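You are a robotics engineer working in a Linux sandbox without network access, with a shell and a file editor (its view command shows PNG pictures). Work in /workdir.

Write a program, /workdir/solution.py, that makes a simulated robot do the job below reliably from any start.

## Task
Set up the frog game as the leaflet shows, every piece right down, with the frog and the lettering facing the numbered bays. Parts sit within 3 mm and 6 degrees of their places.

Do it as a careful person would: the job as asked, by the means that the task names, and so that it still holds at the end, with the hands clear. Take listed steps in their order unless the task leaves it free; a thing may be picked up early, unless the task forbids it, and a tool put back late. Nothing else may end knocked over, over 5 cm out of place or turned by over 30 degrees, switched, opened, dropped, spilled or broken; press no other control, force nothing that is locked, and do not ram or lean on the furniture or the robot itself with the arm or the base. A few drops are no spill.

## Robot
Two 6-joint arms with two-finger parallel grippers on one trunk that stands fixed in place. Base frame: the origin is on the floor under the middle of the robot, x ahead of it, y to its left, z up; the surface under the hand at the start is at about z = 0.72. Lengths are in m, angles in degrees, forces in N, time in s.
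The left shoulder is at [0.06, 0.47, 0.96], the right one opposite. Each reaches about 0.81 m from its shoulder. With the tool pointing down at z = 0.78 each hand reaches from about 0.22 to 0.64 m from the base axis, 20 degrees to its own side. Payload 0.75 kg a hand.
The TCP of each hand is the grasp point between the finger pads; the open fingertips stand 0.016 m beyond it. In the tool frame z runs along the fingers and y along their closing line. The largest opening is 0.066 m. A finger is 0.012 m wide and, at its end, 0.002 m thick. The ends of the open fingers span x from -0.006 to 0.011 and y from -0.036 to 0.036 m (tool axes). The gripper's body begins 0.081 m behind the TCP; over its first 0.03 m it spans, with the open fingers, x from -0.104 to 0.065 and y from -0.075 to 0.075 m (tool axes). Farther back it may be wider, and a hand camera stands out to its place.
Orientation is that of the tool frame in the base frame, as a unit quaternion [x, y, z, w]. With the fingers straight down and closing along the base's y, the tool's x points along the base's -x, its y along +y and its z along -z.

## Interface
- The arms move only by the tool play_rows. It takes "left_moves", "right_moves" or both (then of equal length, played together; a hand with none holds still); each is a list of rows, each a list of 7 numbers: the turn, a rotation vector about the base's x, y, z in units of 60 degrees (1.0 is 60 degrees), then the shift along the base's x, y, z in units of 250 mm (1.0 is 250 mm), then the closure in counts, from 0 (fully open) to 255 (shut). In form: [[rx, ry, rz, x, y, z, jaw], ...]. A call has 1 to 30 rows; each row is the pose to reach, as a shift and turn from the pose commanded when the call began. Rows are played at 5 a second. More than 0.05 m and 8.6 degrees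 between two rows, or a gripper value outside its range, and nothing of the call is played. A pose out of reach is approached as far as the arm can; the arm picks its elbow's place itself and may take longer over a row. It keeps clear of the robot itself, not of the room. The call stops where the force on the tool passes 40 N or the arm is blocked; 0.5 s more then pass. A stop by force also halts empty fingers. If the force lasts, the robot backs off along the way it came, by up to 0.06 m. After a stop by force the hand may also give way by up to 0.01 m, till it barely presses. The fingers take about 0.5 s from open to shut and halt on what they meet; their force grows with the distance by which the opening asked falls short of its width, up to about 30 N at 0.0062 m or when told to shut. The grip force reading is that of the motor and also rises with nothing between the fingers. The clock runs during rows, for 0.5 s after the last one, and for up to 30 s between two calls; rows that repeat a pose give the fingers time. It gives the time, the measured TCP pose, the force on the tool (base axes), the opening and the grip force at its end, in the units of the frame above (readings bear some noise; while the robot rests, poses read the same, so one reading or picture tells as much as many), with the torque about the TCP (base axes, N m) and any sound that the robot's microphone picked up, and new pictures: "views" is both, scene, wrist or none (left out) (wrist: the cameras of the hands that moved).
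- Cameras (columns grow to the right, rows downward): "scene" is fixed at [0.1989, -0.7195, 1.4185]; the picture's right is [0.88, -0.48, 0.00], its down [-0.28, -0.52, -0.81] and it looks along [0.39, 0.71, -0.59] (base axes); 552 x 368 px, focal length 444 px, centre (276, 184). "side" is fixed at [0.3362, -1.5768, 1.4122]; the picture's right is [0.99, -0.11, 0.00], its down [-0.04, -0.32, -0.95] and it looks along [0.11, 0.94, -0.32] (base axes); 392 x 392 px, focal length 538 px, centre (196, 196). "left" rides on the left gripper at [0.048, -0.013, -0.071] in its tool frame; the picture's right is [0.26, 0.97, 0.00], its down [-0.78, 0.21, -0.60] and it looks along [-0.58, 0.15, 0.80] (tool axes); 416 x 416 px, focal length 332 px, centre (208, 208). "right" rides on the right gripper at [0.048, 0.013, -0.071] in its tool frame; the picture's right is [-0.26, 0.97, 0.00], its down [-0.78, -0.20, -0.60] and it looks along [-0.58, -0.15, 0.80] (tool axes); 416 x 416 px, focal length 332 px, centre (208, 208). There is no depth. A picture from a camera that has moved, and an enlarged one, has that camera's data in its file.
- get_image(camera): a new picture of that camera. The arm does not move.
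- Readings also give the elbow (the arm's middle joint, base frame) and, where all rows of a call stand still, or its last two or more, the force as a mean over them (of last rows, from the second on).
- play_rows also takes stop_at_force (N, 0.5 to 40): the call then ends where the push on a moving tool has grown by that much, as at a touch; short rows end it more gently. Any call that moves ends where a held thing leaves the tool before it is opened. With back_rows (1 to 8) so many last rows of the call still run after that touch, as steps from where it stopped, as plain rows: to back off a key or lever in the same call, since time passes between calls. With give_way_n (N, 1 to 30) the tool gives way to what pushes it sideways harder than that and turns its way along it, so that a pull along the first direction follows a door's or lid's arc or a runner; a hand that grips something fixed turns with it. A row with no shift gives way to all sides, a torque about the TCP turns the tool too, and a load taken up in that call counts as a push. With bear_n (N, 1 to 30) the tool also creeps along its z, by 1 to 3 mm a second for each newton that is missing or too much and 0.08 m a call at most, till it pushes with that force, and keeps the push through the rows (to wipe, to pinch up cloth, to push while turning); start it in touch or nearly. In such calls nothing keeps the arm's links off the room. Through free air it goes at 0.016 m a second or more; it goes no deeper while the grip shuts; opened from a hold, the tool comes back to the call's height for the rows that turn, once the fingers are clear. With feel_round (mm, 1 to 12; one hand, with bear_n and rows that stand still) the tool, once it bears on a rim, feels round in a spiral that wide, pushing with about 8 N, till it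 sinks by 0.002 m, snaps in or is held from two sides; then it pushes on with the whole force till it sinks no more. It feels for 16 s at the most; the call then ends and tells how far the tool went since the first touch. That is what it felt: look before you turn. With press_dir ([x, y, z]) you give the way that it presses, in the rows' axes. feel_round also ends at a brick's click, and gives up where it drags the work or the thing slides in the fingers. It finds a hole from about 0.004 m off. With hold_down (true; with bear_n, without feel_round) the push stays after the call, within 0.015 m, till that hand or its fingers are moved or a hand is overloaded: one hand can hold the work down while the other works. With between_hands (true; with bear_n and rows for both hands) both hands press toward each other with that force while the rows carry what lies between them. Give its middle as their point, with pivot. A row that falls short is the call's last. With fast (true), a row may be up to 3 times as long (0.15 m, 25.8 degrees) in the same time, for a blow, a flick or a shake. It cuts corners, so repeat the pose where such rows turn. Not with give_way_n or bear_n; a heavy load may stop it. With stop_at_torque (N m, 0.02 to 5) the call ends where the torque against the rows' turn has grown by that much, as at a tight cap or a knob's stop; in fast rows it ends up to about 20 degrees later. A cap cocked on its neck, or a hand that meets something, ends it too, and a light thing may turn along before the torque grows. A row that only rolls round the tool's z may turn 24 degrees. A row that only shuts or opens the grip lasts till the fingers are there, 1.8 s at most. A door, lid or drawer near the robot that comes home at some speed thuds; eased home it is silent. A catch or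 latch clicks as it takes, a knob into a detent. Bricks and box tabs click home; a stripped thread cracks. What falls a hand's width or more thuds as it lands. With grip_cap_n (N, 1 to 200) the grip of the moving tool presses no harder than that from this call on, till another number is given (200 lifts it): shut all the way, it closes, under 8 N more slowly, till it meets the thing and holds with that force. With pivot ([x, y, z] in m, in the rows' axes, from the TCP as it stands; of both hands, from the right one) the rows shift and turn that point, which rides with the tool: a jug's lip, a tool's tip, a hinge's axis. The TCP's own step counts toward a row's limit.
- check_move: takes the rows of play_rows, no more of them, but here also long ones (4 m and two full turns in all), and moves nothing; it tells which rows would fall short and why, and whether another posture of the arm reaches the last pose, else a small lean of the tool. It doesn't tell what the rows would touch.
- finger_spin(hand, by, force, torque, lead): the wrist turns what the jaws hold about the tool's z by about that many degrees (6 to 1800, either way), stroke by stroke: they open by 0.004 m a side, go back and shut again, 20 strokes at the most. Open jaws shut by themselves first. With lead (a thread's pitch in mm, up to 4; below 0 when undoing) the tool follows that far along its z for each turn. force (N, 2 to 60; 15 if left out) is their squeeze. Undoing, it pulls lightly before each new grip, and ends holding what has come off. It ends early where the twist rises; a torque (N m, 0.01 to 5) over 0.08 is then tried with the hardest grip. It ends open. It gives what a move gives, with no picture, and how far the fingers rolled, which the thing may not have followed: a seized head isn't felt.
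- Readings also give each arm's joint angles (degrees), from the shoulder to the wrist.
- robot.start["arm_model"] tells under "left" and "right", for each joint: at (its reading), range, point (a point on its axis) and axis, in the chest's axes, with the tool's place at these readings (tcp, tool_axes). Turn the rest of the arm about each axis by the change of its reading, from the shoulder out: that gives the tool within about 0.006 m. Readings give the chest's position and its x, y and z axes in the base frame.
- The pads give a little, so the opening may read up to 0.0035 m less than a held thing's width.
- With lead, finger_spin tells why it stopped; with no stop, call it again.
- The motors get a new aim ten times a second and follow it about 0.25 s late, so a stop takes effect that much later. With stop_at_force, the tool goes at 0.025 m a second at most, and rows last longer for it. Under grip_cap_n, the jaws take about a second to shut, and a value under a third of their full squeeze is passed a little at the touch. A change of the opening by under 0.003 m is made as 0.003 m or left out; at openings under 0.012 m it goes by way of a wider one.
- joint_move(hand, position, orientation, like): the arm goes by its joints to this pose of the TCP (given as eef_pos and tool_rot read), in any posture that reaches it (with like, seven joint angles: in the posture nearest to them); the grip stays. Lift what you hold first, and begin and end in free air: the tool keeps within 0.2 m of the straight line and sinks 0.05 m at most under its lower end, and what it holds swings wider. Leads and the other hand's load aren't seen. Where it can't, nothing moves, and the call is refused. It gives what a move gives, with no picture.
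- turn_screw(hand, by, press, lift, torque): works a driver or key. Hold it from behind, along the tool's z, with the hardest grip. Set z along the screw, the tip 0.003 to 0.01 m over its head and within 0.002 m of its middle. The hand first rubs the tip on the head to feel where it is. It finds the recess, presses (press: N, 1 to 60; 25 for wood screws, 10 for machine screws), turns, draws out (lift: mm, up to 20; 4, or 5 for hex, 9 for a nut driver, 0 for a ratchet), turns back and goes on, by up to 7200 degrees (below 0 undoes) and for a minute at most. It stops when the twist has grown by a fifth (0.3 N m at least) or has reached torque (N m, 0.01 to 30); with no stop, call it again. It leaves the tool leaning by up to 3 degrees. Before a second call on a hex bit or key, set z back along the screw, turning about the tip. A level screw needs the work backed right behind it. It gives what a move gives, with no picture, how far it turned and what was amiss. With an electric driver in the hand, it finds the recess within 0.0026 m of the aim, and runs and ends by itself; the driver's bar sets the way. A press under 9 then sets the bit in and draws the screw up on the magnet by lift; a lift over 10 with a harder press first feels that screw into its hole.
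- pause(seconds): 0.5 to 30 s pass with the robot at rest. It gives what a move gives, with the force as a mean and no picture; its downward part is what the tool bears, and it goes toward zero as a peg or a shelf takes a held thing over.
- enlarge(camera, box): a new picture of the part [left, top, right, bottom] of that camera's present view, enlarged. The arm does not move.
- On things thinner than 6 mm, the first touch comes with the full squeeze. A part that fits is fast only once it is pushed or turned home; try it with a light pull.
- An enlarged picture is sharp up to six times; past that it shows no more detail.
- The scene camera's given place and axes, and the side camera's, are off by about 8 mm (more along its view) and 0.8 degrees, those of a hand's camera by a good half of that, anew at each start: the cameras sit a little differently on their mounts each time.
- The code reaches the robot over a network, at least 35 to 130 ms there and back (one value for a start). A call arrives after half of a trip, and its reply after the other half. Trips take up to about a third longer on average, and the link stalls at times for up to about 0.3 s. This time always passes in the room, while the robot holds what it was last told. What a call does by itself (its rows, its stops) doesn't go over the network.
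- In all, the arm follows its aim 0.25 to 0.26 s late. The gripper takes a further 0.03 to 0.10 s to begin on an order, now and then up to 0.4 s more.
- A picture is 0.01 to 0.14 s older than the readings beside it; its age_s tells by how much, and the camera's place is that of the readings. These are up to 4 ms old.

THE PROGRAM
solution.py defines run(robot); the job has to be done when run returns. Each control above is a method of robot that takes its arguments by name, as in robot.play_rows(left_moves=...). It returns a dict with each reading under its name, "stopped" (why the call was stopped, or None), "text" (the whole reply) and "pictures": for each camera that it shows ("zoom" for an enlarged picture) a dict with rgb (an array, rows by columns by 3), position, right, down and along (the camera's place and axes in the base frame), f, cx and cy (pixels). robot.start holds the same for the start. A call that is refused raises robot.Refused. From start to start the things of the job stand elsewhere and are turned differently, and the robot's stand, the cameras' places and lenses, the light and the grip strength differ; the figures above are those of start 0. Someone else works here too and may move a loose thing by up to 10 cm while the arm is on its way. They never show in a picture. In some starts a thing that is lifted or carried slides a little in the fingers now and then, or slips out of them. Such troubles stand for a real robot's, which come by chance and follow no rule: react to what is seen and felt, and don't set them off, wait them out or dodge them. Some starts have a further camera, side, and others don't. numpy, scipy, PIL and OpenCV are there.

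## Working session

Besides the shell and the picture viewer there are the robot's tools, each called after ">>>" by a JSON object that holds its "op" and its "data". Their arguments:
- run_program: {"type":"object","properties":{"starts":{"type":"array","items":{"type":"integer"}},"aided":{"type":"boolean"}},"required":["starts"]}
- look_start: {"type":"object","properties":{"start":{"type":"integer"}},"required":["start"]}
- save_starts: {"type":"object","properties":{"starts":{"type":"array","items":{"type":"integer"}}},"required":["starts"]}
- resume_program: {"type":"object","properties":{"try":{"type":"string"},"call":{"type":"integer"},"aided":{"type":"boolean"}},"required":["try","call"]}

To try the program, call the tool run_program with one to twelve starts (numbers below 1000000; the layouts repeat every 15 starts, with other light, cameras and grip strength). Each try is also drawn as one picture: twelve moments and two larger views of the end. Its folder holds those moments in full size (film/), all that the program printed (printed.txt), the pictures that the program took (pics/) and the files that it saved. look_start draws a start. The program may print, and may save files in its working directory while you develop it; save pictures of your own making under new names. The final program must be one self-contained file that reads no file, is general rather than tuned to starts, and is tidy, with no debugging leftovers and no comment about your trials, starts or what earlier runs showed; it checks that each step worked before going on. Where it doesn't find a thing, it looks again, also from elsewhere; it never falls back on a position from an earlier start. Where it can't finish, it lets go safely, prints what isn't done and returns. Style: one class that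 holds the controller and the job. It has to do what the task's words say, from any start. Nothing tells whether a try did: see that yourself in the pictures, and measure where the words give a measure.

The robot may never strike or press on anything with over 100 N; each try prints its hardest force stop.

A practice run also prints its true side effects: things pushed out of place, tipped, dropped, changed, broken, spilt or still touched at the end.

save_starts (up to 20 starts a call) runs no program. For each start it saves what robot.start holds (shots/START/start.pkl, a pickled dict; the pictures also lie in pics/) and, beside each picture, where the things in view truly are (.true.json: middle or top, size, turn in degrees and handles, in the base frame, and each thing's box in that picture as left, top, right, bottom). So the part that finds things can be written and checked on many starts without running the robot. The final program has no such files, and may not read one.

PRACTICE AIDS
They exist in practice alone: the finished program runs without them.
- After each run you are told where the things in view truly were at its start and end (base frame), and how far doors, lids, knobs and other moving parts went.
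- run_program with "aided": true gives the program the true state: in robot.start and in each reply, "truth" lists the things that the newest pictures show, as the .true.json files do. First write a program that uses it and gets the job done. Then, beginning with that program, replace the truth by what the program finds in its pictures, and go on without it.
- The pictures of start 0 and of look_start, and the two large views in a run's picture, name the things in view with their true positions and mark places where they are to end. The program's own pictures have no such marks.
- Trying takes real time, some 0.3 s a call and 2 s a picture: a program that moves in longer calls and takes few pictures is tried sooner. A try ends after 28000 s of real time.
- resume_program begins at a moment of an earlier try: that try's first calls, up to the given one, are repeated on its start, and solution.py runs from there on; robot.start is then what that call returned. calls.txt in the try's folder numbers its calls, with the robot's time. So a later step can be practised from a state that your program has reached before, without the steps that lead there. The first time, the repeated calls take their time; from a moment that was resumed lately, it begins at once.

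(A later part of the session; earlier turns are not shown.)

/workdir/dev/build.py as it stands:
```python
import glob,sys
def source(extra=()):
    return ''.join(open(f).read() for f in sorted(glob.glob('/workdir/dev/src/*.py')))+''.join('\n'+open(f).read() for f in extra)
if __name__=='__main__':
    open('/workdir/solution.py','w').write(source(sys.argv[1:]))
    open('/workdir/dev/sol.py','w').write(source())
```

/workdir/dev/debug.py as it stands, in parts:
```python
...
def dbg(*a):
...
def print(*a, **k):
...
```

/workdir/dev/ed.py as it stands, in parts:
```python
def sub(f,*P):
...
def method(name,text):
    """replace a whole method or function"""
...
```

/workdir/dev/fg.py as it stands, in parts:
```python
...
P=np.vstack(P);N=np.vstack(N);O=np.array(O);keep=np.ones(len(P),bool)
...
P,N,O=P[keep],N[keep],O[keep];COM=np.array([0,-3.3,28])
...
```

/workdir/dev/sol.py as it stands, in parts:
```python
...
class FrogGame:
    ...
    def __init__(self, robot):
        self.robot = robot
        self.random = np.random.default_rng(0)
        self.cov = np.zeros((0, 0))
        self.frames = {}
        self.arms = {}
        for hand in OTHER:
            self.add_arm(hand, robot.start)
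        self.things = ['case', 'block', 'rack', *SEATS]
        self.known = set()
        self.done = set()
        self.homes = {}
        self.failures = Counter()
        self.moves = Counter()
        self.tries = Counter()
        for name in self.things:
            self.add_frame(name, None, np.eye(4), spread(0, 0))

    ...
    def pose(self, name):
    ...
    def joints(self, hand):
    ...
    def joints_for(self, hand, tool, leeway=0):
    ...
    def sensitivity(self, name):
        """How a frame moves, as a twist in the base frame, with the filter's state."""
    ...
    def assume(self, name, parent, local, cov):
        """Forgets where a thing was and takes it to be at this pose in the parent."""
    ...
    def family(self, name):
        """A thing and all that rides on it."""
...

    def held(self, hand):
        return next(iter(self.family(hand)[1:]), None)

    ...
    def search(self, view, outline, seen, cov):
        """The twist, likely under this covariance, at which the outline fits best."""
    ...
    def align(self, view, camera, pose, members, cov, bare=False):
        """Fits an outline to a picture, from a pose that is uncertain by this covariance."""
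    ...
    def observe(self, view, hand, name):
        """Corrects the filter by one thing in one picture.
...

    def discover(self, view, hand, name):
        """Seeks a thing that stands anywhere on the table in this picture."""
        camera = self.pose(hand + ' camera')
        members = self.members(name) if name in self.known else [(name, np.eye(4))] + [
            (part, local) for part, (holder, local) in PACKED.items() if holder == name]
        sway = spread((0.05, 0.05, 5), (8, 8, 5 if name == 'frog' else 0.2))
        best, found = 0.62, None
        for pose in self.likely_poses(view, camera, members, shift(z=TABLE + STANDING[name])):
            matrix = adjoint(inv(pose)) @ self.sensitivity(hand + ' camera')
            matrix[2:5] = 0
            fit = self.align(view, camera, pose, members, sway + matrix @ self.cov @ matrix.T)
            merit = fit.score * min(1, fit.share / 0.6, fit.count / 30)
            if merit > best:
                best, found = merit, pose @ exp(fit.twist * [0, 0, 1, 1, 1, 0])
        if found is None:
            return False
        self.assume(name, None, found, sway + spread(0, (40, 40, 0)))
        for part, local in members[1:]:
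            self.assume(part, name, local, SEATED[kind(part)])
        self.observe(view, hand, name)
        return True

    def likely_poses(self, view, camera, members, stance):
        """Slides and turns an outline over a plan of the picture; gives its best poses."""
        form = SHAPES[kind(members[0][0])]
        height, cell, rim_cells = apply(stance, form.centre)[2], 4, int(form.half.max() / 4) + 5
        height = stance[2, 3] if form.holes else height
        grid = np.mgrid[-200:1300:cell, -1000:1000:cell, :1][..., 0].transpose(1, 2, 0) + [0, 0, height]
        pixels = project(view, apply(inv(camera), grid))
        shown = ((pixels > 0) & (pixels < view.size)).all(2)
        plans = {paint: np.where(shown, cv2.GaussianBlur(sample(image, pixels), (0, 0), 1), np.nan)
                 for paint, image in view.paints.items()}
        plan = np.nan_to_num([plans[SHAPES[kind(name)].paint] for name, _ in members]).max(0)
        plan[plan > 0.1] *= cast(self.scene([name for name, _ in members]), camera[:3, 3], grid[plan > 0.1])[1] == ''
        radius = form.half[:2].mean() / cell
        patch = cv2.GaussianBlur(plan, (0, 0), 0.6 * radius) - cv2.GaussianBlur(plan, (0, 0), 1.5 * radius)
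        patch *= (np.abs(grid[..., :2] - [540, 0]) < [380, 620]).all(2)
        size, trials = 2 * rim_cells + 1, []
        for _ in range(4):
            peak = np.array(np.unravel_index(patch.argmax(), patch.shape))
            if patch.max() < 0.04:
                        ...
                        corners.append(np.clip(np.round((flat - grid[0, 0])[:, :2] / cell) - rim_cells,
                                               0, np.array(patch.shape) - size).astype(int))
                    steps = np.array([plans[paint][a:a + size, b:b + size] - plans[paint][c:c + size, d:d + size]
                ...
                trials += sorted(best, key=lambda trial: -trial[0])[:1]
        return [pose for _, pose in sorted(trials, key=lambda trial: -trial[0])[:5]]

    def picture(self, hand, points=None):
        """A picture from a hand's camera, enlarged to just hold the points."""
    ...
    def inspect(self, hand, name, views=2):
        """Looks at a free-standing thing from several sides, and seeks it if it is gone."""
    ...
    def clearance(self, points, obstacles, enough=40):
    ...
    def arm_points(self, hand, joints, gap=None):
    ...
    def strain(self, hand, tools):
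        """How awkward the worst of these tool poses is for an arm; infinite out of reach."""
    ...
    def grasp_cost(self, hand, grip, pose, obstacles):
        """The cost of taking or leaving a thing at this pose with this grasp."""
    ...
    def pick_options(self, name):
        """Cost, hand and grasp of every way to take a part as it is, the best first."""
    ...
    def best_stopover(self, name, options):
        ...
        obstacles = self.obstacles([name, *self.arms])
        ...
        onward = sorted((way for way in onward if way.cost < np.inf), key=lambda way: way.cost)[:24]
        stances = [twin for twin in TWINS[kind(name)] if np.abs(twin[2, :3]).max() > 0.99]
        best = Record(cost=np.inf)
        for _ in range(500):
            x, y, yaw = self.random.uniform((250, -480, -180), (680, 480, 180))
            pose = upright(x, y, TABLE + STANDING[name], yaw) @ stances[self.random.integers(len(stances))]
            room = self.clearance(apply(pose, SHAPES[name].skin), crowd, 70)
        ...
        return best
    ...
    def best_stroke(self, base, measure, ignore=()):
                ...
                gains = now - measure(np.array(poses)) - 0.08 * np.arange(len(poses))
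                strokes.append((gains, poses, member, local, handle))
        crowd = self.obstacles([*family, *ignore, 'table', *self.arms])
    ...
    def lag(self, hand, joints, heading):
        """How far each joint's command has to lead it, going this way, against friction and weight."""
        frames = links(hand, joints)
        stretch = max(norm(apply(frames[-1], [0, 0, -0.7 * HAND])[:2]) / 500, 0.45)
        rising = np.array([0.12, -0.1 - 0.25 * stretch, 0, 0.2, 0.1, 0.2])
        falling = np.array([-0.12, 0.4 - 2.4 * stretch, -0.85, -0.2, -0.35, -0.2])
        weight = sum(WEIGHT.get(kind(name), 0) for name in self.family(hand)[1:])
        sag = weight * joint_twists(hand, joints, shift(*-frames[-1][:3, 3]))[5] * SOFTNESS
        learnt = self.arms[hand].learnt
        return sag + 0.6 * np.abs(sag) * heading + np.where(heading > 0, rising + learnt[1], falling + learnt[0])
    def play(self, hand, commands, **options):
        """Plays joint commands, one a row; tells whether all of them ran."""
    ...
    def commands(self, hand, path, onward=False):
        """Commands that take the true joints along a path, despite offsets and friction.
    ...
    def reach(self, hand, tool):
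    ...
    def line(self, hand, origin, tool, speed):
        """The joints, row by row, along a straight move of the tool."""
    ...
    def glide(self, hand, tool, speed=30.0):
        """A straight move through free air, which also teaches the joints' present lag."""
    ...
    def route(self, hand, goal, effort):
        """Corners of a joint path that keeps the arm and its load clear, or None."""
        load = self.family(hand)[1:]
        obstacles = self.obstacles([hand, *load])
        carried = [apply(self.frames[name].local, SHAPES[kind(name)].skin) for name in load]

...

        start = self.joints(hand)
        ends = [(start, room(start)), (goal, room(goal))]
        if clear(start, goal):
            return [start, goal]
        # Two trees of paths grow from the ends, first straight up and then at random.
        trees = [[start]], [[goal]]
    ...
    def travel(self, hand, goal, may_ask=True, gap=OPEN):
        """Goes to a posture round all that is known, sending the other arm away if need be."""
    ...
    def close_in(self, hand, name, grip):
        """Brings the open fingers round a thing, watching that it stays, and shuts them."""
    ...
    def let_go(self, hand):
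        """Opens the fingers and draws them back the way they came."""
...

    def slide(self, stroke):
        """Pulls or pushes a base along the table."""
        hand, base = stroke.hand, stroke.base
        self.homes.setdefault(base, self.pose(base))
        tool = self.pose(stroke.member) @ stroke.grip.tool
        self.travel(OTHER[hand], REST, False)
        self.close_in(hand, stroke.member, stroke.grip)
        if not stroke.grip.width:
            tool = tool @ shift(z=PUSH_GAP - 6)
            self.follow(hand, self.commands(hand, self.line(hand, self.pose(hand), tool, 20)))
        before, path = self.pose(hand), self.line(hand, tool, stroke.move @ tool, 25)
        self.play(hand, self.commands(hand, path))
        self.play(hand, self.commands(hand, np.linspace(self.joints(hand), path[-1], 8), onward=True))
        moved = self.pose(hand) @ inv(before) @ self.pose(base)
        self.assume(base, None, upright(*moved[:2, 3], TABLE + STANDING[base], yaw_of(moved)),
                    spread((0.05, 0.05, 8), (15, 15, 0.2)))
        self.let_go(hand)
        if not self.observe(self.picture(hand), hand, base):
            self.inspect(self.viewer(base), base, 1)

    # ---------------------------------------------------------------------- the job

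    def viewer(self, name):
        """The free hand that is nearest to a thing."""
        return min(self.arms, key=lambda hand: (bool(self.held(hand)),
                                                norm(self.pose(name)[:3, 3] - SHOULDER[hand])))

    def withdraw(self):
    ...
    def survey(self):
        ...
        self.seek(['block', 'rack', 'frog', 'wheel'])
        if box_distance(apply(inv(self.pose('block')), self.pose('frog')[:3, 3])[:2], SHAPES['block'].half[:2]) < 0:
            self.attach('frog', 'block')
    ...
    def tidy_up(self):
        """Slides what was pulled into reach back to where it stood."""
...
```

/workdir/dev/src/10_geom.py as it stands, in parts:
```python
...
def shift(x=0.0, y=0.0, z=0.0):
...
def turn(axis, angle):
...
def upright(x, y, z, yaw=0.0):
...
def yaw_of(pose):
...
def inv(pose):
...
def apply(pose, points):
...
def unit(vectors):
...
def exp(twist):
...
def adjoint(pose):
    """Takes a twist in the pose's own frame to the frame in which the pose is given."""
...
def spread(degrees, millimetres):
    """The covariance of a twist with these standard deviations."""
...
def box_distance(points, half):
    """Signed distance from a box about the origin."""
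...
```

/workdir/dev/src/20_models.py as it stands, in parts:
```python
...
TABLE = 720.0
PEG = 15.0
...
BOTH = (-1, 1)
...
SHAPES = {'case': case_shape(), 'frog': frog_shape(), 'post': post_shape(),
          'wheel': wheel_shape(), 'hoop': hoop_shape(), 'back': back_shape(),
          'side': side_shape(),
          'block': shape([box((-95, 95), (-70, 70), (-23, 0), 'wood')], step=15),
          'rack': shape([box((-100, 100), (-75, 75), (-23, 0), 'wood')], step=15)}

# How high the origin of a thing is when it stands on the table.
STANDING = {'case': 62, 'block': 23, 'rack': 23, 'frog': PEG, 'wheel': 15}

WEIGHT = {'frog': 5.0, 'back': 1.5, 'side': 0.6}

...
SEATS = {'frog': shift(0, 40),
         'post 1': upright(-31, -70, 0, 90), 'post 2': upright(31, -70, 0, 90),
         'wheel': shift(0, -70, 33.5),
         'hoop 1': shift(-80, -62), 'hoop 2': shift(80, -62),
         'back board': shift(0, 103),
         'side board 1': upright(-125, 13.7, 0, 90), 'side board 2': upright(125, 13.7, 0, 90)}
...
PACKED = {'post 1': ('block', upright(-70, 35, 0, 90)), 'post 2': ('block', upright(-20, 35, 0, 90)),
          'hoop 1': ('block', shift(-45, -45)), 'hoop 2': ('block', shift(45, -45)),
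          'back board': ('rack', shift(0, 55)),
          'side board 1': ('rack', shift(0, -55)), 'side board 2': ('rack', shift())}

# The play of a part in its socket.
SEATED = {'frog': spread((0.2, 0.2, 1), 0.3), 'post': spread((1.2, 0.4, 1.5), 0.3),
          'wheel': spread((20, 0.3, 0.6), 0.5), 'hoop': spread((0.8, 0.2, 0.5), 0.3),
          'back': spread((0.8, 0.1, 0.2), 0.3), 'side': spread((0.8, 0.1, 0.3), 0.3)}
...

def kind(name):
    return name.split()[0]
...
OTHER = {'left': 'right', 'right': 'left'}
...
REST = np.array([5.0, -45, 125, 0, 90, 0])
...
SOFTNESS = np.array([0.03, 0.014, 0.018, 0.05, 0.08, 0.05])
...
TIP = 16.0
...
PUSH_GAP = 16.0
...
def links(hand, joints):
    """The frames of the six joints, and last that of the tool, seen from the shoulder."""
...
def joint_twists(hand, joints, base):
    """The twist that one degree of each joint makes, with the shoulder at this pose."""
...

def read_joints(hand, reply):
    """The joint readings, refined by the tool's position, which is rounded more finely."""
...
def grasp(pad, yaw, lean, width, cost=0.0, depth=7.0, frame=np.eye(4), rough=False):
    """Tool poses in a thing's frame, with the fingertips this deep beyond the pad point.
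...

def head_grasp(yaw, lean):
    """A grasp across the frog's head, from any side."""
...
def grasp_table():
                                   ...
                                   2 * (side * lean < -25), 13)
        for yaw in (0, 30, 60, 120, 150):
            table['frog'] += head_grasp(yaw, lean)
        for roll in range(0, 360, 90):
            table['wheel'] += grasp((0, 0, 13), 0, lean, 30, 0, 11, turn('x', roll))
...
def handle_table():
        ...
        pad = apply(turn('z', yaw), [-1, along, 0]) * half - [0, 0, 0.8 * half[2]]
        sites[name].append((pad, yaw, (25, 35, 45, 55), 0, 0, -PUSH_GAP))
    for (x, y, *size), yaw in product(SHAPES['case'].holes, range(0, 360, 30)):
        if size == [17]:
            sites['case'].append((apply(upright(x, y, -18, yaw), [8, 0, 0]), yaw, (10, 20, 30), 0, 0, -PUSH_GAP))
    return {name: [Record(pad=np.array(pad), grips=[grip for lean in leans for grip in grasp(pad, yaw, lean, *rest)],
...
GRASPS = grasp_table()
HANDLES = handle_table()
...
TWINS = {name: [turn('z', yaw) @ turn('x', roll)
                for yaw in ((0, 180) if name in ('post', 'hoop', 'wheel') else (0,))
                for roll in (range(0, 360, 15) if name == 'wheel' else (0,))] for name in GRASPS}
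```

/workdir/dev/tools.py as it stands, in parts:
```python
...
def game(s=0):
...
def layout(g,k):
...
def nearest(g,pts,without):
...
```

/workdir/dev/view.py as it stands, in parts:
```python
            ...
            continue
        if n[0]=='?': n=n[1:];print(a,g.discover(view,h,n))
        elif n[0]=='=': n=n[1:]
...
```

```bash
cd /workdir && cat > dev/slides.py <<'E'
import re,glob,sys,numpy as np
for d in sorted(sum([glob.glob('runs/'+a+'*') for a in sys.argv[1:]],[])):
    out=[];cur=None
    for l in open(d+'/dbg.txt'):
        m=re.search(r'SLIDE (\w)\w+ (\w+) (.*) w (\S+) at \[(.*?)\] \((.*?),(.*?),.* y(.*?)\) -> \((.*?),(.*?),.* y(.*?)\)',l)
        if m:cur=m;stop='';tr=None
        if cur and 'passed its limit' in l:stop+='!'
        m=re.search(r'SLID \((.*?),(.*?),.* y(.*?)\)',l)
        if m and cur:
            a=np.array(cur.groups()[5:8],float);b=np.array(cur.groups()[8:11],float)-a;c=np.array(m.groups(),float)-a;b[2]=(b[2]+180)%360-180;c[2]=(c[2]+180)%360-180
            t='pinch' if float(cur[4]) else 'hole' if float(cur[5].split()[2])>10 and cur[2]=='case' else 'face'
            out.append(f"{cur[1]} {cur[2][0]} {t} {b[0]:.0f},{b[1]:.0f},{b[2]:.0f}>{c[0]:.0f},{c[1]:.0f},{c[2]:.0f}{stop}");cur=None
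    print(d[-3:],' | '.join(out[:11]))
E
python3 dev/slides.py 021 022_start121 022_start137; cat > tmp/t.py <<'E'
import sys;sys.path.insert(0,'dev')
from tools import *
for s in (126,129,147):
    g=game(s)
    for h in g.arms: print(s,h,g.joints(h).round(),nearest(g,g.arm_points(h,g.joints(h)),[h]),nearest(g,g.arm_points(h,REST),[h]),bool(g.route(h,REST,30)))
E
python3 tmp/t.py
```

```text
122 r c pinch -77,16,-3>-74,9,-4 | l c pinch -116,-1,18>-90,10,22
125 l c pinch 14,157,20>14,163,19 | l c pinch -14,-165,-22>26,-117,-21! | l c pinch -44,-38,-4>-50,-41,-10
127 l c pinch -80,2,1>-70,15,2 | l c pinch -144,-46,23>-134,-40,29 | r c face -16,77,-12>-32,69,-18 | l c face 42,-79,-1>49,-79,6
132 l c pinch -65,-33,11>-74,-40,13
133 r c pinch -83,-30,-4>-75,-40,-6 | r c face -35,76,7>-43,76,11 | l c face 41,-68,-13>41,-61,-16 | r c face 79,18,8>79,7,12
134 l c pinch -174,-1,27>-154,11,32 | r c pinch -35,-39,-13>-28,-43,-12
121 l c pinch -101,-62,29>-103,-62,33 | l r pinch -140,127,-6>-141,118,-9 | l c pinch -12,248,-6>-21,238,-7 | l r face 103,21,18>98,24,19 | l r face 48,-2,-11>43,9,-15 | l c face 47,-107,-6>26,-103,-9 | r c hole 93,-67,8>44,-21,13! | l c face 21,-68,-7>41,-58,-16
137 r c pinch -68,14,-2>-66,6,-4 | l c pinch -124,-1,20>-100,15,23 | l r pinch -29,8,0>-28,7,-0 | r c pinch -46,41,-11>-36,40,-14 | r c hole -34,22,-7>-30,21,-10 | r c hole 94,-38,10>32,-5,10! | l c hole 95,-34,-15>14,-11,-2!! | l c hole 94,-33,-15>22,-16,-5!! | l c hole 94,-31,-16>18,-15,-4!! | r c hole 78,-21,14>52,-10,15! | l c face 86,-27,-12>71,-16,-19
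126 left [-40.   2.  91.   0.  89. -40.] {'wall': -99.5, 'case': 60.0, 'block': 60.0} {'case': 60.0, 'block': 60.0, 'rack': 60.0} False
126 right [-46.   2.  93.  -0.  86. -46.] {'wall': -97.1, 'case': 60.0, 'block': 60.0} {'case': 60.0, 'block': 60.0, 'rack': 60.0} False
129 left [-44.   4. 103.  -0.  75. -44.] {'wall': -100.0, 'case': 60.0, 'block': 60.0} {'case': 60.0, 'block': 60.0, 'rack': 60.0} False
129 right [43. 16. 82. -0. 83. 42.] {'case': 60.0, 'block': 60.0, 'rack': 60.0} {'case': 60.0, 'block': 60.0, 'rack': 60.0} True
147 left [52. 16. 72. -0. 92. 52.] {'case': 60.0, 'block': 60.0, 'rack': 60.0} {'case': 60.0, 'block': 60.0, 'rack': 60.0} True
147 right [-49.   3. 101.  -0.  78. -48.] {'wall': -100.0, 'case': 60.0, 'block': 60.0} {'case': 60.0, 'block': 60.0, 'rack': 60.0} False
```

```bash
cd /workdir && grep -E "SLIDE left case case w 0" runs/022_start137/dbg.txt | head -1; cat > dev/x3.py <<'E'
RESUME=('022_start137',CALL,'views')
def experiment(g):
    h='left';a=g.arms[h]
    grips=[p for H in HANDLES['case'] for p in H.grips if norm(p.tool[:3,3]-AT)<.1]
    grip=min(grips,key=lambda p:g.strain(h,[g.pose('case')@p.tool]));dbg((g.pose('case')@grip.tool)[:3,2])
    g.travel('right',REST,False);g.close_in(h,'case',grip)
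    tool=g.pose('case')@grip.tool@shift(z=10);g.glide(h,tool,20)
    for i in range(1,12):
        t=shift(4.7*i,-1.7*i)@tool;ok=g.play(h,g.commands(h,[g.reach(h,t)]))
        dbg('STEP',i,ok,(g.pose(h)-tool)[:3,3].round(1),a.force,(a.command-a.read).round(1))
        if not ok:break
    g.let_go(h)
E
python3 - <<'E'
import re
l=[l for l in open('/workdir/runs/022_start137/dbg.txt') if 'SLIDE left case case w 0' in l][0]
c=re.match(r'\[(\d+)',l)[1];at=[float(x) for x in re.search(r'at \[(.*?)\]',l)[1].split()]
s=open('/workdir/dev/x3.py').read().replace('CALL',c).replace('AT)',str(at)+')');open('/workdir/dev/x3.py','w').write(s);print(c)
E
python3 dev/build.py dev/debug.py dev/x3.py
```

```text
[453 1120s] SLIDE left case case w 0 at [-80.   -22.56  13.51] (345.3,60.4,781.9 y-86.3) -> (440.2,26.3,781.9 y-101.3)
453
```

>>> {"op": "resume_program", "data": {"try": "022_start137", "call": 453, "aided": true}}

```text
start 137: the program ran to its end; ended at 1155 s after 17 calls; force stops 2, the hardest at 40 N; side effects: none; picture: runs/024_start137/film.png
truly, at the start (base frame, m): frog game case middle [0.536, -0.022, 0.751], turned -91.0 degrees; back board middle [0.594, 0.265, 0.795], turned -106.0 degrees; side board middle [0.542, 0.28, 0.778], turned -106.0 degrees; side board middle [0.489, 0.295, 0.778], turned -106.0 degrees; brass hoop middle [0.386, -0.232, 0.763], turned -92.0 degrees; mill post middle [0.467, -0.21, 0.758], turned -92.0 degrees; brass hoop middle [0.383, -0.322, 0.763], turned -92.0 degrees; mill post middle [0.465, -0.26, 0.758], turned -92.0 degrees; mill wheel middle [0.735, -0.305, 0.735], turned 77.0 degrees; iron frog middle [0.566, -0.394, 0.765], turned -89.0 degrees; fittings block middle [0.43, -0.279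, 0.731], turned -92.0 degrees; board rack middle [0.542, 0.28, 0.731], turned -106.0 degrees
truly, at the end (base frame, m): frog game case middle [0.341, 0.059, 0.751], turned -87.0 degrees; back board middle [0.443, 0.065, 0.834], turned -87.0 degrees; side board middle [0.362, -0.065, 0.817], turned 3.0 degrees; side board middle [0.347, 0.185, 0.817], turned 3.0 degrees; brass hoop middle [0.274, 0.135, 0.802], turned -87.0 degrees; mill post middle [0.269, 0.086, 0.797], turned 93.0 degrees; brass hoop middle [0.283, -0.025, 0.802], turned -87.0 degrees; mill post middle [0.272, 0.024, 0.797], turned 93.0 degrees; mill wheel middle [0.27, 0.056, 0.816], turned 93.0 degrees; iron frog middle [0.374, 0.061, 0.812], turned -87.0 degrees; board rack middle [0.514, 0.292, 0.731], turned -107.0 degrees; fittings block middle [0.428, -0.279, 0.731], turned -92.0 degrees
calls 470 pics 2 cpu 2
```

```bash
cd /workdir && grep -vE "obs|offsets|gap" runs/023*/dbg.txt | sed -E 's/ +/ /g' | cut -c1-130 | head -20
```

```text
grep: runs/023*/dbg.txt: No such file or directory
```

```bash
cd /workdir && grep -vE "obs|offsets|gap" runs/024*/dbg.txt | sed -E 's/ +/ /g' | cut -c1-120 | head -18
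```

```text
[453 0s] [ 0.17 0.02 -0.98]
[460 1138s] glide left [ 0.8 -0.98 1.63] [ 0.3 -1.6 3.6]
[462 1142s] glide left [ 0.15 -0.93 1.29] [ 0.3 -1. 4. ]
[462 1142s] settle left [ 0.15 -0.93 1.29] [-0.01 0.14 -0.04] [ 56. 27. 107. -13. 42. 70.]
[463 1145s] glide left [-0.24 0.6 0.16] [-0.6 1.5 4.3]
[464 1145s] STEP 1 True [ 4.4 -1.2 0.4] [-4.8 6.9 2.6] [-0.1 -0.3 -0.6 -0.3 -0.1 0.4]
[465 1146s] STEP 2 True [ 5.6 -2.7 0.5] [-10.5 12. 5.9] [-0.5 -0.1 -0.8 -0.2 -0.4 -0.1]
[466 1147s] STEP 3 True [ 5.7 -3. 0.4] [-17.5 18.9 15. ] [-0.9 0.1 -1.3 -0.4 -1.5 -0.6]
[467 1148s] REPLY play_rows stopped in row 1 (left hand): the force on the tool passed its limit at 40 N (the readings a
[467 1148s] STEP 4 False [ 5.5 -1.7 0.8] [-1.5 1.1 2.2] [0. 0. 0. 0. 0. 0.]
[470 1155s] glide left [ 2.79 -5.74 4.93] [ 0.9 -0.6 -8.1]
```

```bash
cd /workdir && cat > tmp/e.py <<'E'
import sys;sys.path.insert(0,'dev')
from ed import *
sub('20',"def read_joints(",'''def give(hand, joints, force):
    """How far the joints' commands have to lead for the tool to exert this force."""
    tool = links(hand, joints)[-1][:3, 3]
    return force @ joint_twists(hand, joints, shift(*-tool))[3:] * SOFTNESS


def read_joints(''',"WEIGHT = {'frog': 5.0, 'back': 1.5, 'side': 0.6}","# Weights in newtons.\nWEIGHT = {'frog': 4.5, 'back': 1.5, 'side': 0.6, 'case': 13.0, 'rack': 3.0, 'block': 3.0}\nTABLE_FRICTION = 0.6",
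"(10, 20, 30), 0, 0, -PUSH_GAP)","(10, 20, 30), 0, 12, -PUSH_GAP)","(25, 35, 45, 55), 0, 0, -PUSH_GAP)","(25, 35, 45, 55), 0, 2, -PUSH_GAP)")
sub('60',"""        frames = links(hand, joints)
        stretch = max(norm(apply(frames[-1], [0,""","""        stretch = max(norm(apply(links(hand, joints)[-1], [0,""",
"""        weight = sum(WEIGHT.get(kind(name), 0) for name in self.family(hand)[1:])
        sag = weight * joint_twists(hand, joints, shift(*-frames[-1][:3, 3]))[5] * SOFTNESS
""","""        sag = give(hand, joints, np.array([0, 0, self.weight(hand)]))
""","""        obstacles = self.obstacles([hand, *load])
        carried""","""        start = self.joints(hand)
        # An arm may begin inside a zone that is only kept clear as a precaution.
        obstacles = [obstacle for obstacle in self.obstacles([hand, *load])
                     if obstacle[2] or self.clearance(self.arm_points(hand, start), [obstacle]) > -10]
        carried""","        start = self.joints(hand)\n        ends =","        ends =")
sub('30',"    def held(self, hand):","    def weight(self, name):\n        return sum(WEIGHT.get(kind(member), 0) for member in self.family(name))\n\n    def held(self, hand):")
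method('commands','''
    def commands(self, hand, path):
        """Commands that take the true joints along a path, despite offsets and friction."""
        arm = self.arms[hand]
        last, commands = self.joints(hand), []
        extra = arm.command - arm.read - self.lag(hand, last, arm.heading)
        for joints in path:
            moving = np.abs(joints - last) > 0.05
            arm.heading = np.where(moving, np.sign(joints - last), arm.heading)
            last, extra = np.where(moving, joints, last), extra * ~moving
            commands.append(joints - arm.offsets + self.lag(hand, joints, arm.heading) + extra)
        return np.array(commands)
''')
method('slide','''
    def slide(self, stroke):
        """Pulls or pushes a base along the table."""
        hand, base = stroke.hand, stroke.base
        self.travel(OTHER[hand], REST, False)
        self.close_in(hand, stroke.member, stroke.grip)
        start = self.pose(base)
        self.homes.setdefault(base, start)
        if not stroke.grip.width:
            self.glide(hand, self.pose(hand) @ shift(z=PUSH_GAP - 6), 20)
        tool = self.pose(hand)
        way = (stroke.move @ tool - tool)[:3, 3]
        path = self.line(hand, tool, shift(*unit(way) * (2 if stroke.grip.width else 6)) @ stroke.move @ tool, 25)
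        path = np.pad(path, ((4, 5), (0, 0)), 'edge')
        # The arm leans into the drag and lifts a little; else it would press the base down.
        drag = TABLE_FRICTION * self.weight(base) * (unit(way) + [0, 0, 0.3])
        leads = [give(hand, joints, drag * min(row / 8, 1)) for row, joints in enumerate(path)]
        self.play(hand, self.commands(hand, path) + leads)
        moved = self.pose(hand) @ inv(tool) @ start
        self.assume(base, None, upright(*moved[:2, 3], TABLE + STANDING[base], yaw_of(moved)),
                    spread((0.05, 0.05, 8), (15, 15, 0.2)))
        self.let_go(hand)
        if not self.observe(self.picture(hand), hand, base):
            self.inspect(self.viewer(base), base, 1)
        if (self.pose(base) @ inv(start) @ tool - tool)[:3, 3] @ way < 0.5 * way @ way:
            self.failures[hand, id(stroke.grip)] += 10
''')
sub('50',"                strokes.append((gains,","                gains[:3] = 0\n                strokes.append((gains,")
E
python3 tmp/e.py; cat > dev/x3.py <<'E'
RESUME=('022_start137',453,'views')
def experiment(g):
    g.tidy_up()
E
python3 dev/build.py dev/debug.py dev/x3.py
```

```text
(no output)
```

>>> {"op": "resume_program", "data": {"try": "022_start137", "call": 453, "aided": true}}

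```text
start 137: the program ran to its end; ended at 1308 s after 78 calls; force stops 0; side effects: none; picture: runs/025_start137/film.png
truly, at the start (base frame, m): frog game case middle [0.536, -0.022, 0.751], turned -91.0 degrees; back board middle [0.594, 0.265, 0.795], turned -106.0 degrees; side board middle [0.542, 0.28, 0.778], turned -106.0 degrees; side board middle [0.489, 0.295, 0.778], turned -106.0 degrees; brass hoop middle [0.386, -0.232, 0.763], turned -92.0 degrees; mill post middle [0.467, -0.21, 0.758], turned -92.0 degrees; brass hoop middle [0.383, -0.322, 0.763], turned -92.0 degrees; mill post middle [0.465, -0.26, 0.758], turned -92.0 degrees; mill wheel middle [0.735, -0.305, 0.735], turned 77.0 degrees; iron frog middle [0.566, -0.394, 0.765], turned -89.0 degrees; fittings block middle [0.43, -0.279, 0.731], turned -92.0 degrees; board rack middle [0.542, 0.28, 0.731], turned -106.0 degrees
truly, at the end (base frame, m): frog game case middle [0.548, -0.028, 0.751], turned -93.0 degrees; back board middle [0.65, -0.033, 0.834], turned -93.0 degrees; side board middle [0.555, -0.153, 0.817], turned -3.0 degrees; side board middle [0.567, 0.096, 0.817], turned -3.0 degrees; brass hoop middle [0.49, 0.054, 0.802], turned -93.0 degrees; brass hoop middle [0.482, -0.105, 0.802], turned -93.0 degrees; mill post middle [0.476, -0.056, 0.797], turned 87.0 degrees; mill wheel middle [0.477, -0.024, 0.816], turned 87.0 degrees; iron frog middle [0.582, -0.03, 0.812], turned -93.0 degrees; board rack middle [0.516, 0.293, 0.731], turned -107.0 degrees; leaflet middle [0.872, -0.015, 0.853], turned -86.0 degrees; fittings block middle [0.428, -0.279, 0.731], turned -92.0 degrees
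calls 531 pics 20 cpu 12
```

```bash
cd /workdir && python3 dev/slides.py 025 026
```

```text
137 l c hole 95,-34,-15>41,1,-15 | l c face 80,-74,-10>102,-30,-17 | r c face 72,-14,13>75,-26,20 | l c face -2,-28,2>-9,-33,5
```

```bash
cd /workdir && cat > tmp/e.py <<'E'
import sys;sys.path.insert(0,'dev')
from ed import *
sub('20',"""# How high the origin of a thing is when it stands on the table.
STANDING = {'case': 62, 'block': 23, 'rack': 23, 'frog': PEG, 'wheel': 15}
""",'''
def stances(name):
    """The poses in which a thing can rest on the plane z = 0, the proper one first."""
    if name in ('post', 'hoop', 'back', 'side'):
        downs = [(0, side, 0) for side in BOTH]
    else:
        downs = [(0, 0, -1)]
    if name == 'frog':
        downs += [(0, 0.71, 0.7)] + [down for side in BOTH for down in (
            (0.99 * side, -0.06, 0.09), (0.94 * side, 0.17, 0.28), (0.41 * side, 0.71, 0.57), (0, 0.56 * side, -0.83))]
    corners = np.vstack([solid.hull.points for solid in SHAPES[name].solids])
    poses = []
    for down in downs:
        pose = exp(np.r_[Rotation.align_vectors([[0, 0, -1]], [down])[0].as_rotvec(), 0, 0, 0])
        poses.append(shift(*-apply(pose, SHAPES[name].centre)[:2], -apply(pose, corners)[:, 2].min()) @ pose)
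    return poses


STANCES = {name: stances(name) for name in SHAPES}
''',"""# The play of a part""","""SOCKETS = [(name, 'case', seat) for name, seat in SEATS.items()] + [(name, *PACKED[name]) for name in PACKED]

# The play of a part""")
method('discover','''
    def discover(self, view, hand, name):
        """Seeks a thing anywhere in this picture."""
        camera = self.pose(hand + ' camera')
        members = self.members(name) if name in self.known else [(name, np.eye(4))] + [
            (part, local) for part, (holder, local) in PACKED.items() if holder == name]
        best, found = 0.62, None
        for parent, pose, sway in self.guesses(view, camera, members):
            # The guess is fitted as if the camera were right about everything but its tilt and height.
            level = shift(*pose[:3, 3])
            matrix = adjoint(inv(level)) @ self.sensitivity(hand + ' camera')
            matrix[2:5] = 0
            into = adjoint(inv(pose) @ level)
            fit = self.align(view, camera, pose, members, into @ (sway + matrix @ self.cov @ matrix.T) @ into.T)
            merit = fit.score * min(1, fit.share / 0.6, fit.count / 30)
            if merit > best:
                moved = level @ exp(into.T @ fit.twist * [0, 0, 1, 1, 1, 0]) @ inv(level) @ pose
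                best, found = merit, (parent, inv(self.pose(parent)) @ moved, into @ (sway + spread(0, (20, 20, 0))) @ into.T)
        if found is None:
            return False
        self.assume(name, *found)
        for part, local in members[1:]:
            self.assume(part, name, local, SEATED[kind(part)])
        self.observe(view, hand, name)
        return True

    def guesses(self, view, camera, members):
        """What a thing may rest on, its pose there and how uncertain that is, in the base's axes."""
        name = members[0][0]
        last, supports, poses = self.pose(name)[:3, 3], [None], STANCES[kind(name)]
        if last.any() and name in SEATS:
            supports += [base for base in BASES if self.overhang(last, base) < 30]
            for part, base, seat in SOCKETS:
                if kind(part) == kind(name) and norm(apply(self.pose(base), seat[:3, 3]) - last) < 70:
                    yield base, shift(z=3) @ self.pose(base) @ seat, spread(3, (1.5, 1.5, 4))
        for base, stance in product(supports, poses if last.any() else poses[:1]):
            proper = stance[2, 2] > 0.99
            sway = spread((0.05, 0.05, 5), (8, 8, 5 if name == 'frog' else 0.2)) if proper else spread((3, 3, 5), (8, 8, 1))
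            height = self.pose(base)[2, 3] if base else TABLE
            for pose in self.likely_poses(view, camera, members, shift(z=height) @ stance)[:5 if proper else 3]:
                yield base, pose, sway

    def overhang(self, point, base):
        """How far a point lies outside a base, seen from above."""
        return box_distance(apply(inv(self.pose(base)), point)[:2], SHAPES[base].half[:2])
''')
sub('20',"def kind(name):","BASES = ('case', 'block', 'rack')\n\n\ndef kind(name):")
sub('30',"['case', 'block', 'rack', *SEATS]","[*BASES, *SEATS]")
sub('50',"""        stances = [twin for twin in TWINS[kind(name)] if np.abs(twin[2, :3]).max() > 0.99]
""","""        rests = [STANCES[name][0] @ twin for twin in TWINS[name] if np.abs(twin[2, :3]).max() > 0.99]
""","upright(x, y, TABLE + STANDING[name], yaw) @ stances[self.random.integers(len(stances))]","upright(x, y, TABLE, yaw) @ rests[self.random.integers(len(rests))]")
sub('70',"upright(*moved[:2, 3], TABLE + STANDING[base], yaw_of(moved)),","upright(*moved[:2, 3], TABLE, yaw_of(moved)) @ STANCES[base][0],")
sub('80',"if box_distance(apply(inv(self.pose('block')), self.pose('frog')[:3, 3])[:2], SHAPES['block'].half[:2]) < 0:","if self.overhang(self.pose('frog')[:3, 3], 'block') < 0:")
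sub('45',"key=lambda trial: -trial[0])[:5]]","key=lambda trial: -trial[0])]")
method('head_grasp','''
def head_grasp(slope, lean):
    """A grasp from the frog's chin to its eyes, with the closing line at this slope."""
    middle, width = {42: ((0, -26, 54), 47.5), 76: ((0, -31, 54.5), 39.5)}[slope]
    return grasp((0, 0, 0), 0, lean, width, 3, 19 if slope == 42 else 12, shift(*middle) @ turn('x', slope), True)
''')
sub('20',"""        for yaw in (0, 30, 60, 120, 150):
            table['frog'] += head_grasp(yaw, lean)
""","""        table['frog'] += head_grasp(42, lean) + head_grasp(76, lean)
""")
E
python3 tmp/e.py; export OMP_NUM_THREADS=1; grep -m2 -E "DISCOVER.*frog False" runs/019_start104/dbg.txt runs/019_start101/dbg.txt | cut -c1-80;  grep -E "DISCOVER.*frog False" runs/019_start104/dbg.txt | sed -n 2,4p | cut -c1-50; time SC=1 COLS=4 python3 dev/view.py 019_start104 '17:?frog' '18:?frog' '19:?frog' '20:?frog'; cat > tmp/t.py <<'E'
import sys;sys.path.insert(0,'dev')
from tools import *
for k in (0,3,10,11):
    g=game();layout(g,k);print(k,[(round(c,1),h[0],p.width,(g.pose('frog')@p.tool)[:3,2].round(1).tolist()) for c,h,p in g.pick_options('frog')[:4]])
E
python3 tmp/t.py | sed 's/np.float64//g'
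```

```text
runs/019_start104/dbg.txt:[33 96s] DISCOVER #12 right frog False 0.20/107 0.18/8
runs/019_start104/dbg.txt:[46 126s] DISCOVER #18 right frog False 0.31/89 0.25/8
runs/019_start101/dbg.txt:[33 95s] DISCOVER #12 right frog False 0.00/0 0.00/0 0
runs/019_start101/dbg.txt:[52 139s] DISCOVER #18 right frog False 0.31/46 0.34/5
[46 126s] DISCOVER #18 right frog False 0.31/89 0.
[48 129s] DISCOVER #19 right frog False 0.35/93 0.
[50 132s] DISCOVER #20 right frog False 0.32/96 0.
['17', '?frog'] False
['18', '?frog'] True
['19', '?frog'] True
['20', '?frog'] True
0 []
3 [((10.5), 'r', 47.5, [0.9, -0.0, -0.5]), ((10.5), 'r', 47.5, [0.9, -0.0, -0.5])]
10 [((5.6), 'r', 47.5, [0.1, 0.8, -0.6]), ((5.6), 'r', 47.5, [0.1, 0.8, -0.6]), ((5.9), 'r', 47.5, [0.3, 0.8, -0.6]), ((7.2), 'r', 47.5, [0.4, 0.8, -0.5])]
11 []
real	0m8.583s
user	0m8.297s
sys	0m0.224s
```

View /workdir/tmp/a.png

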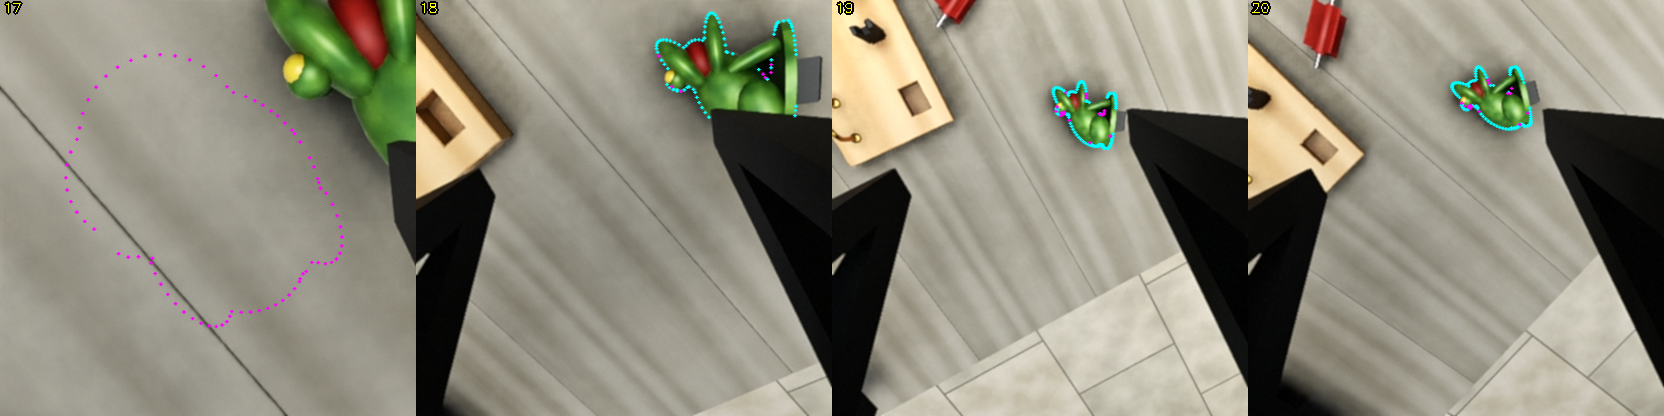

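```bash
cd /workdir && export OMP_NUM_THREADS=1; cat > tmp/t.py <<'E'
import sys;sys.path.insert(0,'dev')
from fg import *
for k in map(int,sys.argv[1:]):
    g=game();layout(g,k);T=g.pose('frog');ob=g.obstacles(['frog',*g.arms])
    for p in GRASPS['frog']:
        t=T@p.tool
        if p.rough and t[0,2]>.75:
            q=g.joints_for('right',t,60)
            if q is not None:print(k,p.width,t[:3,2],q.round(),list(nearest(g,g.arm_points('right',q,p.opening),['frog','right']).items())[:1])
    L=[]
    for lean in (55,65):
      for az in (180,196,212):
        for roll in range(0,180,15):
            R=(inv(T)@turn('z',az)@turn('y',180+lean)@turn('z',roll))[:3,:3];b=best(R)
            if not b:continue
            c=b[4];tool=np.eye(4);tool[:3,:3]=R;tool[:3,3]=COM+R@[b[2],((P[c[3]]+P[c[4]])/2-COM)@R[:,1],b[3]-TIP]
            cost=min(g.grasp_cost('right',Record(tool=tool@turn('z',r),opening=66),T,ob) for r in (0,180))
            if cost<99:L.append((b[0]+cost,f"{k} lean{lean} az{az} r{roll} cost{cost:.0f} a{b[1]:.0f} c{c[2]:.0f} w{c[1]:.0f} {names[O[c[3]]]}/{names[O[c[4]]]} close{R[:,1]} from{-R[:,2]} d{c[5]:.0f}"))
    for l in sorted(L)[:7]:print(l[1])
E
(python3 tmp/t.py 0 > tmp/f1.txt & python3 tmp/t.py 11 > tmp/f2.txt; wait); cat tmp/f1.txt tmp/f2.txt | sed -E 's/ +/ /g'
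```

```text
0 47.5 [ 0.78 0.51 -0.37] [ 8. 73. 42. 93. 23. -57.] [('table', 30.6)]
0 47.5 [ 0.78 0.51 -0.37] [ 8. 73. 42. 93. 23. 123.] [('table', 22.1)]
0 47.5 [ 0.87 0.42 -0.25] [ 10. 72. 49. 136. 22. -98.] [('table', 21.2)]
0 47.5 [ 0.87 0.42 -0.25] [ 10. 72. 49. 136. 22. 82.] [('table', 4.8)]
0 39.5 [ 0.85 0.52 -0.08] [ 7. 76. 47. 137. 37. -68.] [('table', -1.9)]
0 39.5 [ 0.85 0.52 -0.08] [ 7. 76. 47. 137. 37. 112.] [('table', -1.9)]
0 lean65 az212 r135 cost4 a23 c33 w12 eye/eye close[-0.52 0.56 -0.64] from[-0.85 -0.31 0.42] d6
0 lean55 az180 r30 cost4 a19 c37 w21 ujaw/eye close[-0.46 -0.79 -0.41] from[-0.8 0.17 0.57] d2
0 lean55 az180 r75 cost4 a31 c30 w21 ujaw/eye close[-0.6 -0.14 -0.79] from[-0.8 0.17 0.57] d3
0 lean65 az180 r135 cost4 a35 c33 w12 eye/eye close[-0.15 0.75 -0.64] from[-0.89 0.19 0.42] d5
0 lean55 az180 r120 cost4 a40 c31 w12 eye/eye close[-0.38 0.59 -0.71] from[-0.8 0.17 0.57] d0
0 lean65 az180 r60 cost3 a40 c36 w20 ujaw/eye close[-0.46 -0.41 -0.78] from[-0.89 0.19 0.42] d0
0 lean65 az212 r165 cost4 a52 c36 w37 eye/ujaw close[-0.43 0.87 -0.23] from[-0.85 -0.31 0.42] d2
11 39.5 [ 0.82 0.57 -0.12] [ 12. 69. 62. 143. 40. -50.] [('table', 1.8)]
11 39.5 [ 0.82 0.57 -0.12] [ 12. 69. 62. 143. 40. 130.] [('table', 1.8)]
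11 39.5 [ 0.9 0.42 -0.16] [ 15. 67. 66. 163. 35. -67.] [('table', 5.3)]
11 39.5 [ 0.9 0.42 -0.16] [ 15. 67. 66. 163. 35. 113.] [('table', 5.3)]
11 39.5 [ 0.95 0.25 -0.19] [ 19. 65. 67. -172. 32. -87.] [('table', 8.6)]
11 39.5 [ 0.95 0.25 -0.19] [ 19. 65. 67. -172. 32. 93.] [('table', 8.6)]
11 39.5 [ 0.97 0.08 -0.21] [ 23. 66. 64. -145. 33. -109.] [('table', 11.5)]
11 39.5 [ 0.97 0.08 -0.21] [ 23. 66. 64. -145. 33. 71.] [('table', 11.5)]
11 39.5 [ 0.97 -0.09 -0.23] [ 26. 69. 58. -121. 37. -130.] [('wheel', 13.1)]
11 39.5 [ 0.97 -0.09 -0.23] [ 26. 69. 58. -121. 37. 50.] [('wheel', 13.1)]
11 39.5 [ 0.93 -0.26 -0.24] [ 29. 74. 46. -101. 44. -149.] [('wheel', 14.5)]
11 39.5 [ 0.93 -0.26 -0.24] [ 29. 74. 46. -101. 44. 31.] [('wheel', 14.5)]
11 39.5 [ 0.87 -0.43 -0.24] [ 31. 87. 18. -83. 55. -171.] [('table', 17.3)]
11 39.5 [ 0.87 -0.43 -0.24] [ 31. 87. 18. -83. 55. 9.] [('case', 17.0)]
11 lean65 az180 r45 cost3 a5 c28 w50 ljaw/ujaw close[ 0.77 0.04 -0.64] from[ 0.4 -0.81 0.42] d2
11 lean65 az180 r15 cost4 a3 c30 w44 ujaw/ujaw close[ 0.92 0.33 -0.23] from[ 0.4 -0.81 0.42] d6
11 lean55 az180 r45 cost4 a4 c29 w49 ljaw/ujaw close[ 0.81 -0.05 -0.58] from[ 0.36 -0.74 0.57] d7
11 lean65 az180 r30 cost3 a7 c26 w49 ljaw/ujaw close[ 0.87 0.19 -0.45] from[ 0.4 -0.81 0.42] d5
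11 lean55 az180 r15 cost4 a3 c31 w44 ujaw/ujaw close[ 0.93 0.29 -0.21] from[ 0.36 -0.74 0.57] d7
11 lean55 az180 r30 cost4 a7 c27 w49 ljaw/ujaw close[ 0.9 0.12 -0.41] from[ 0.36 -0.74 0.57] d6
11 lean55 az212 r60 cost4 a9 c25 w50 ljaw/ujaw close[ 0.69 0.16 -0.71] from[ 0.69 -0.43 0.57] d3
```

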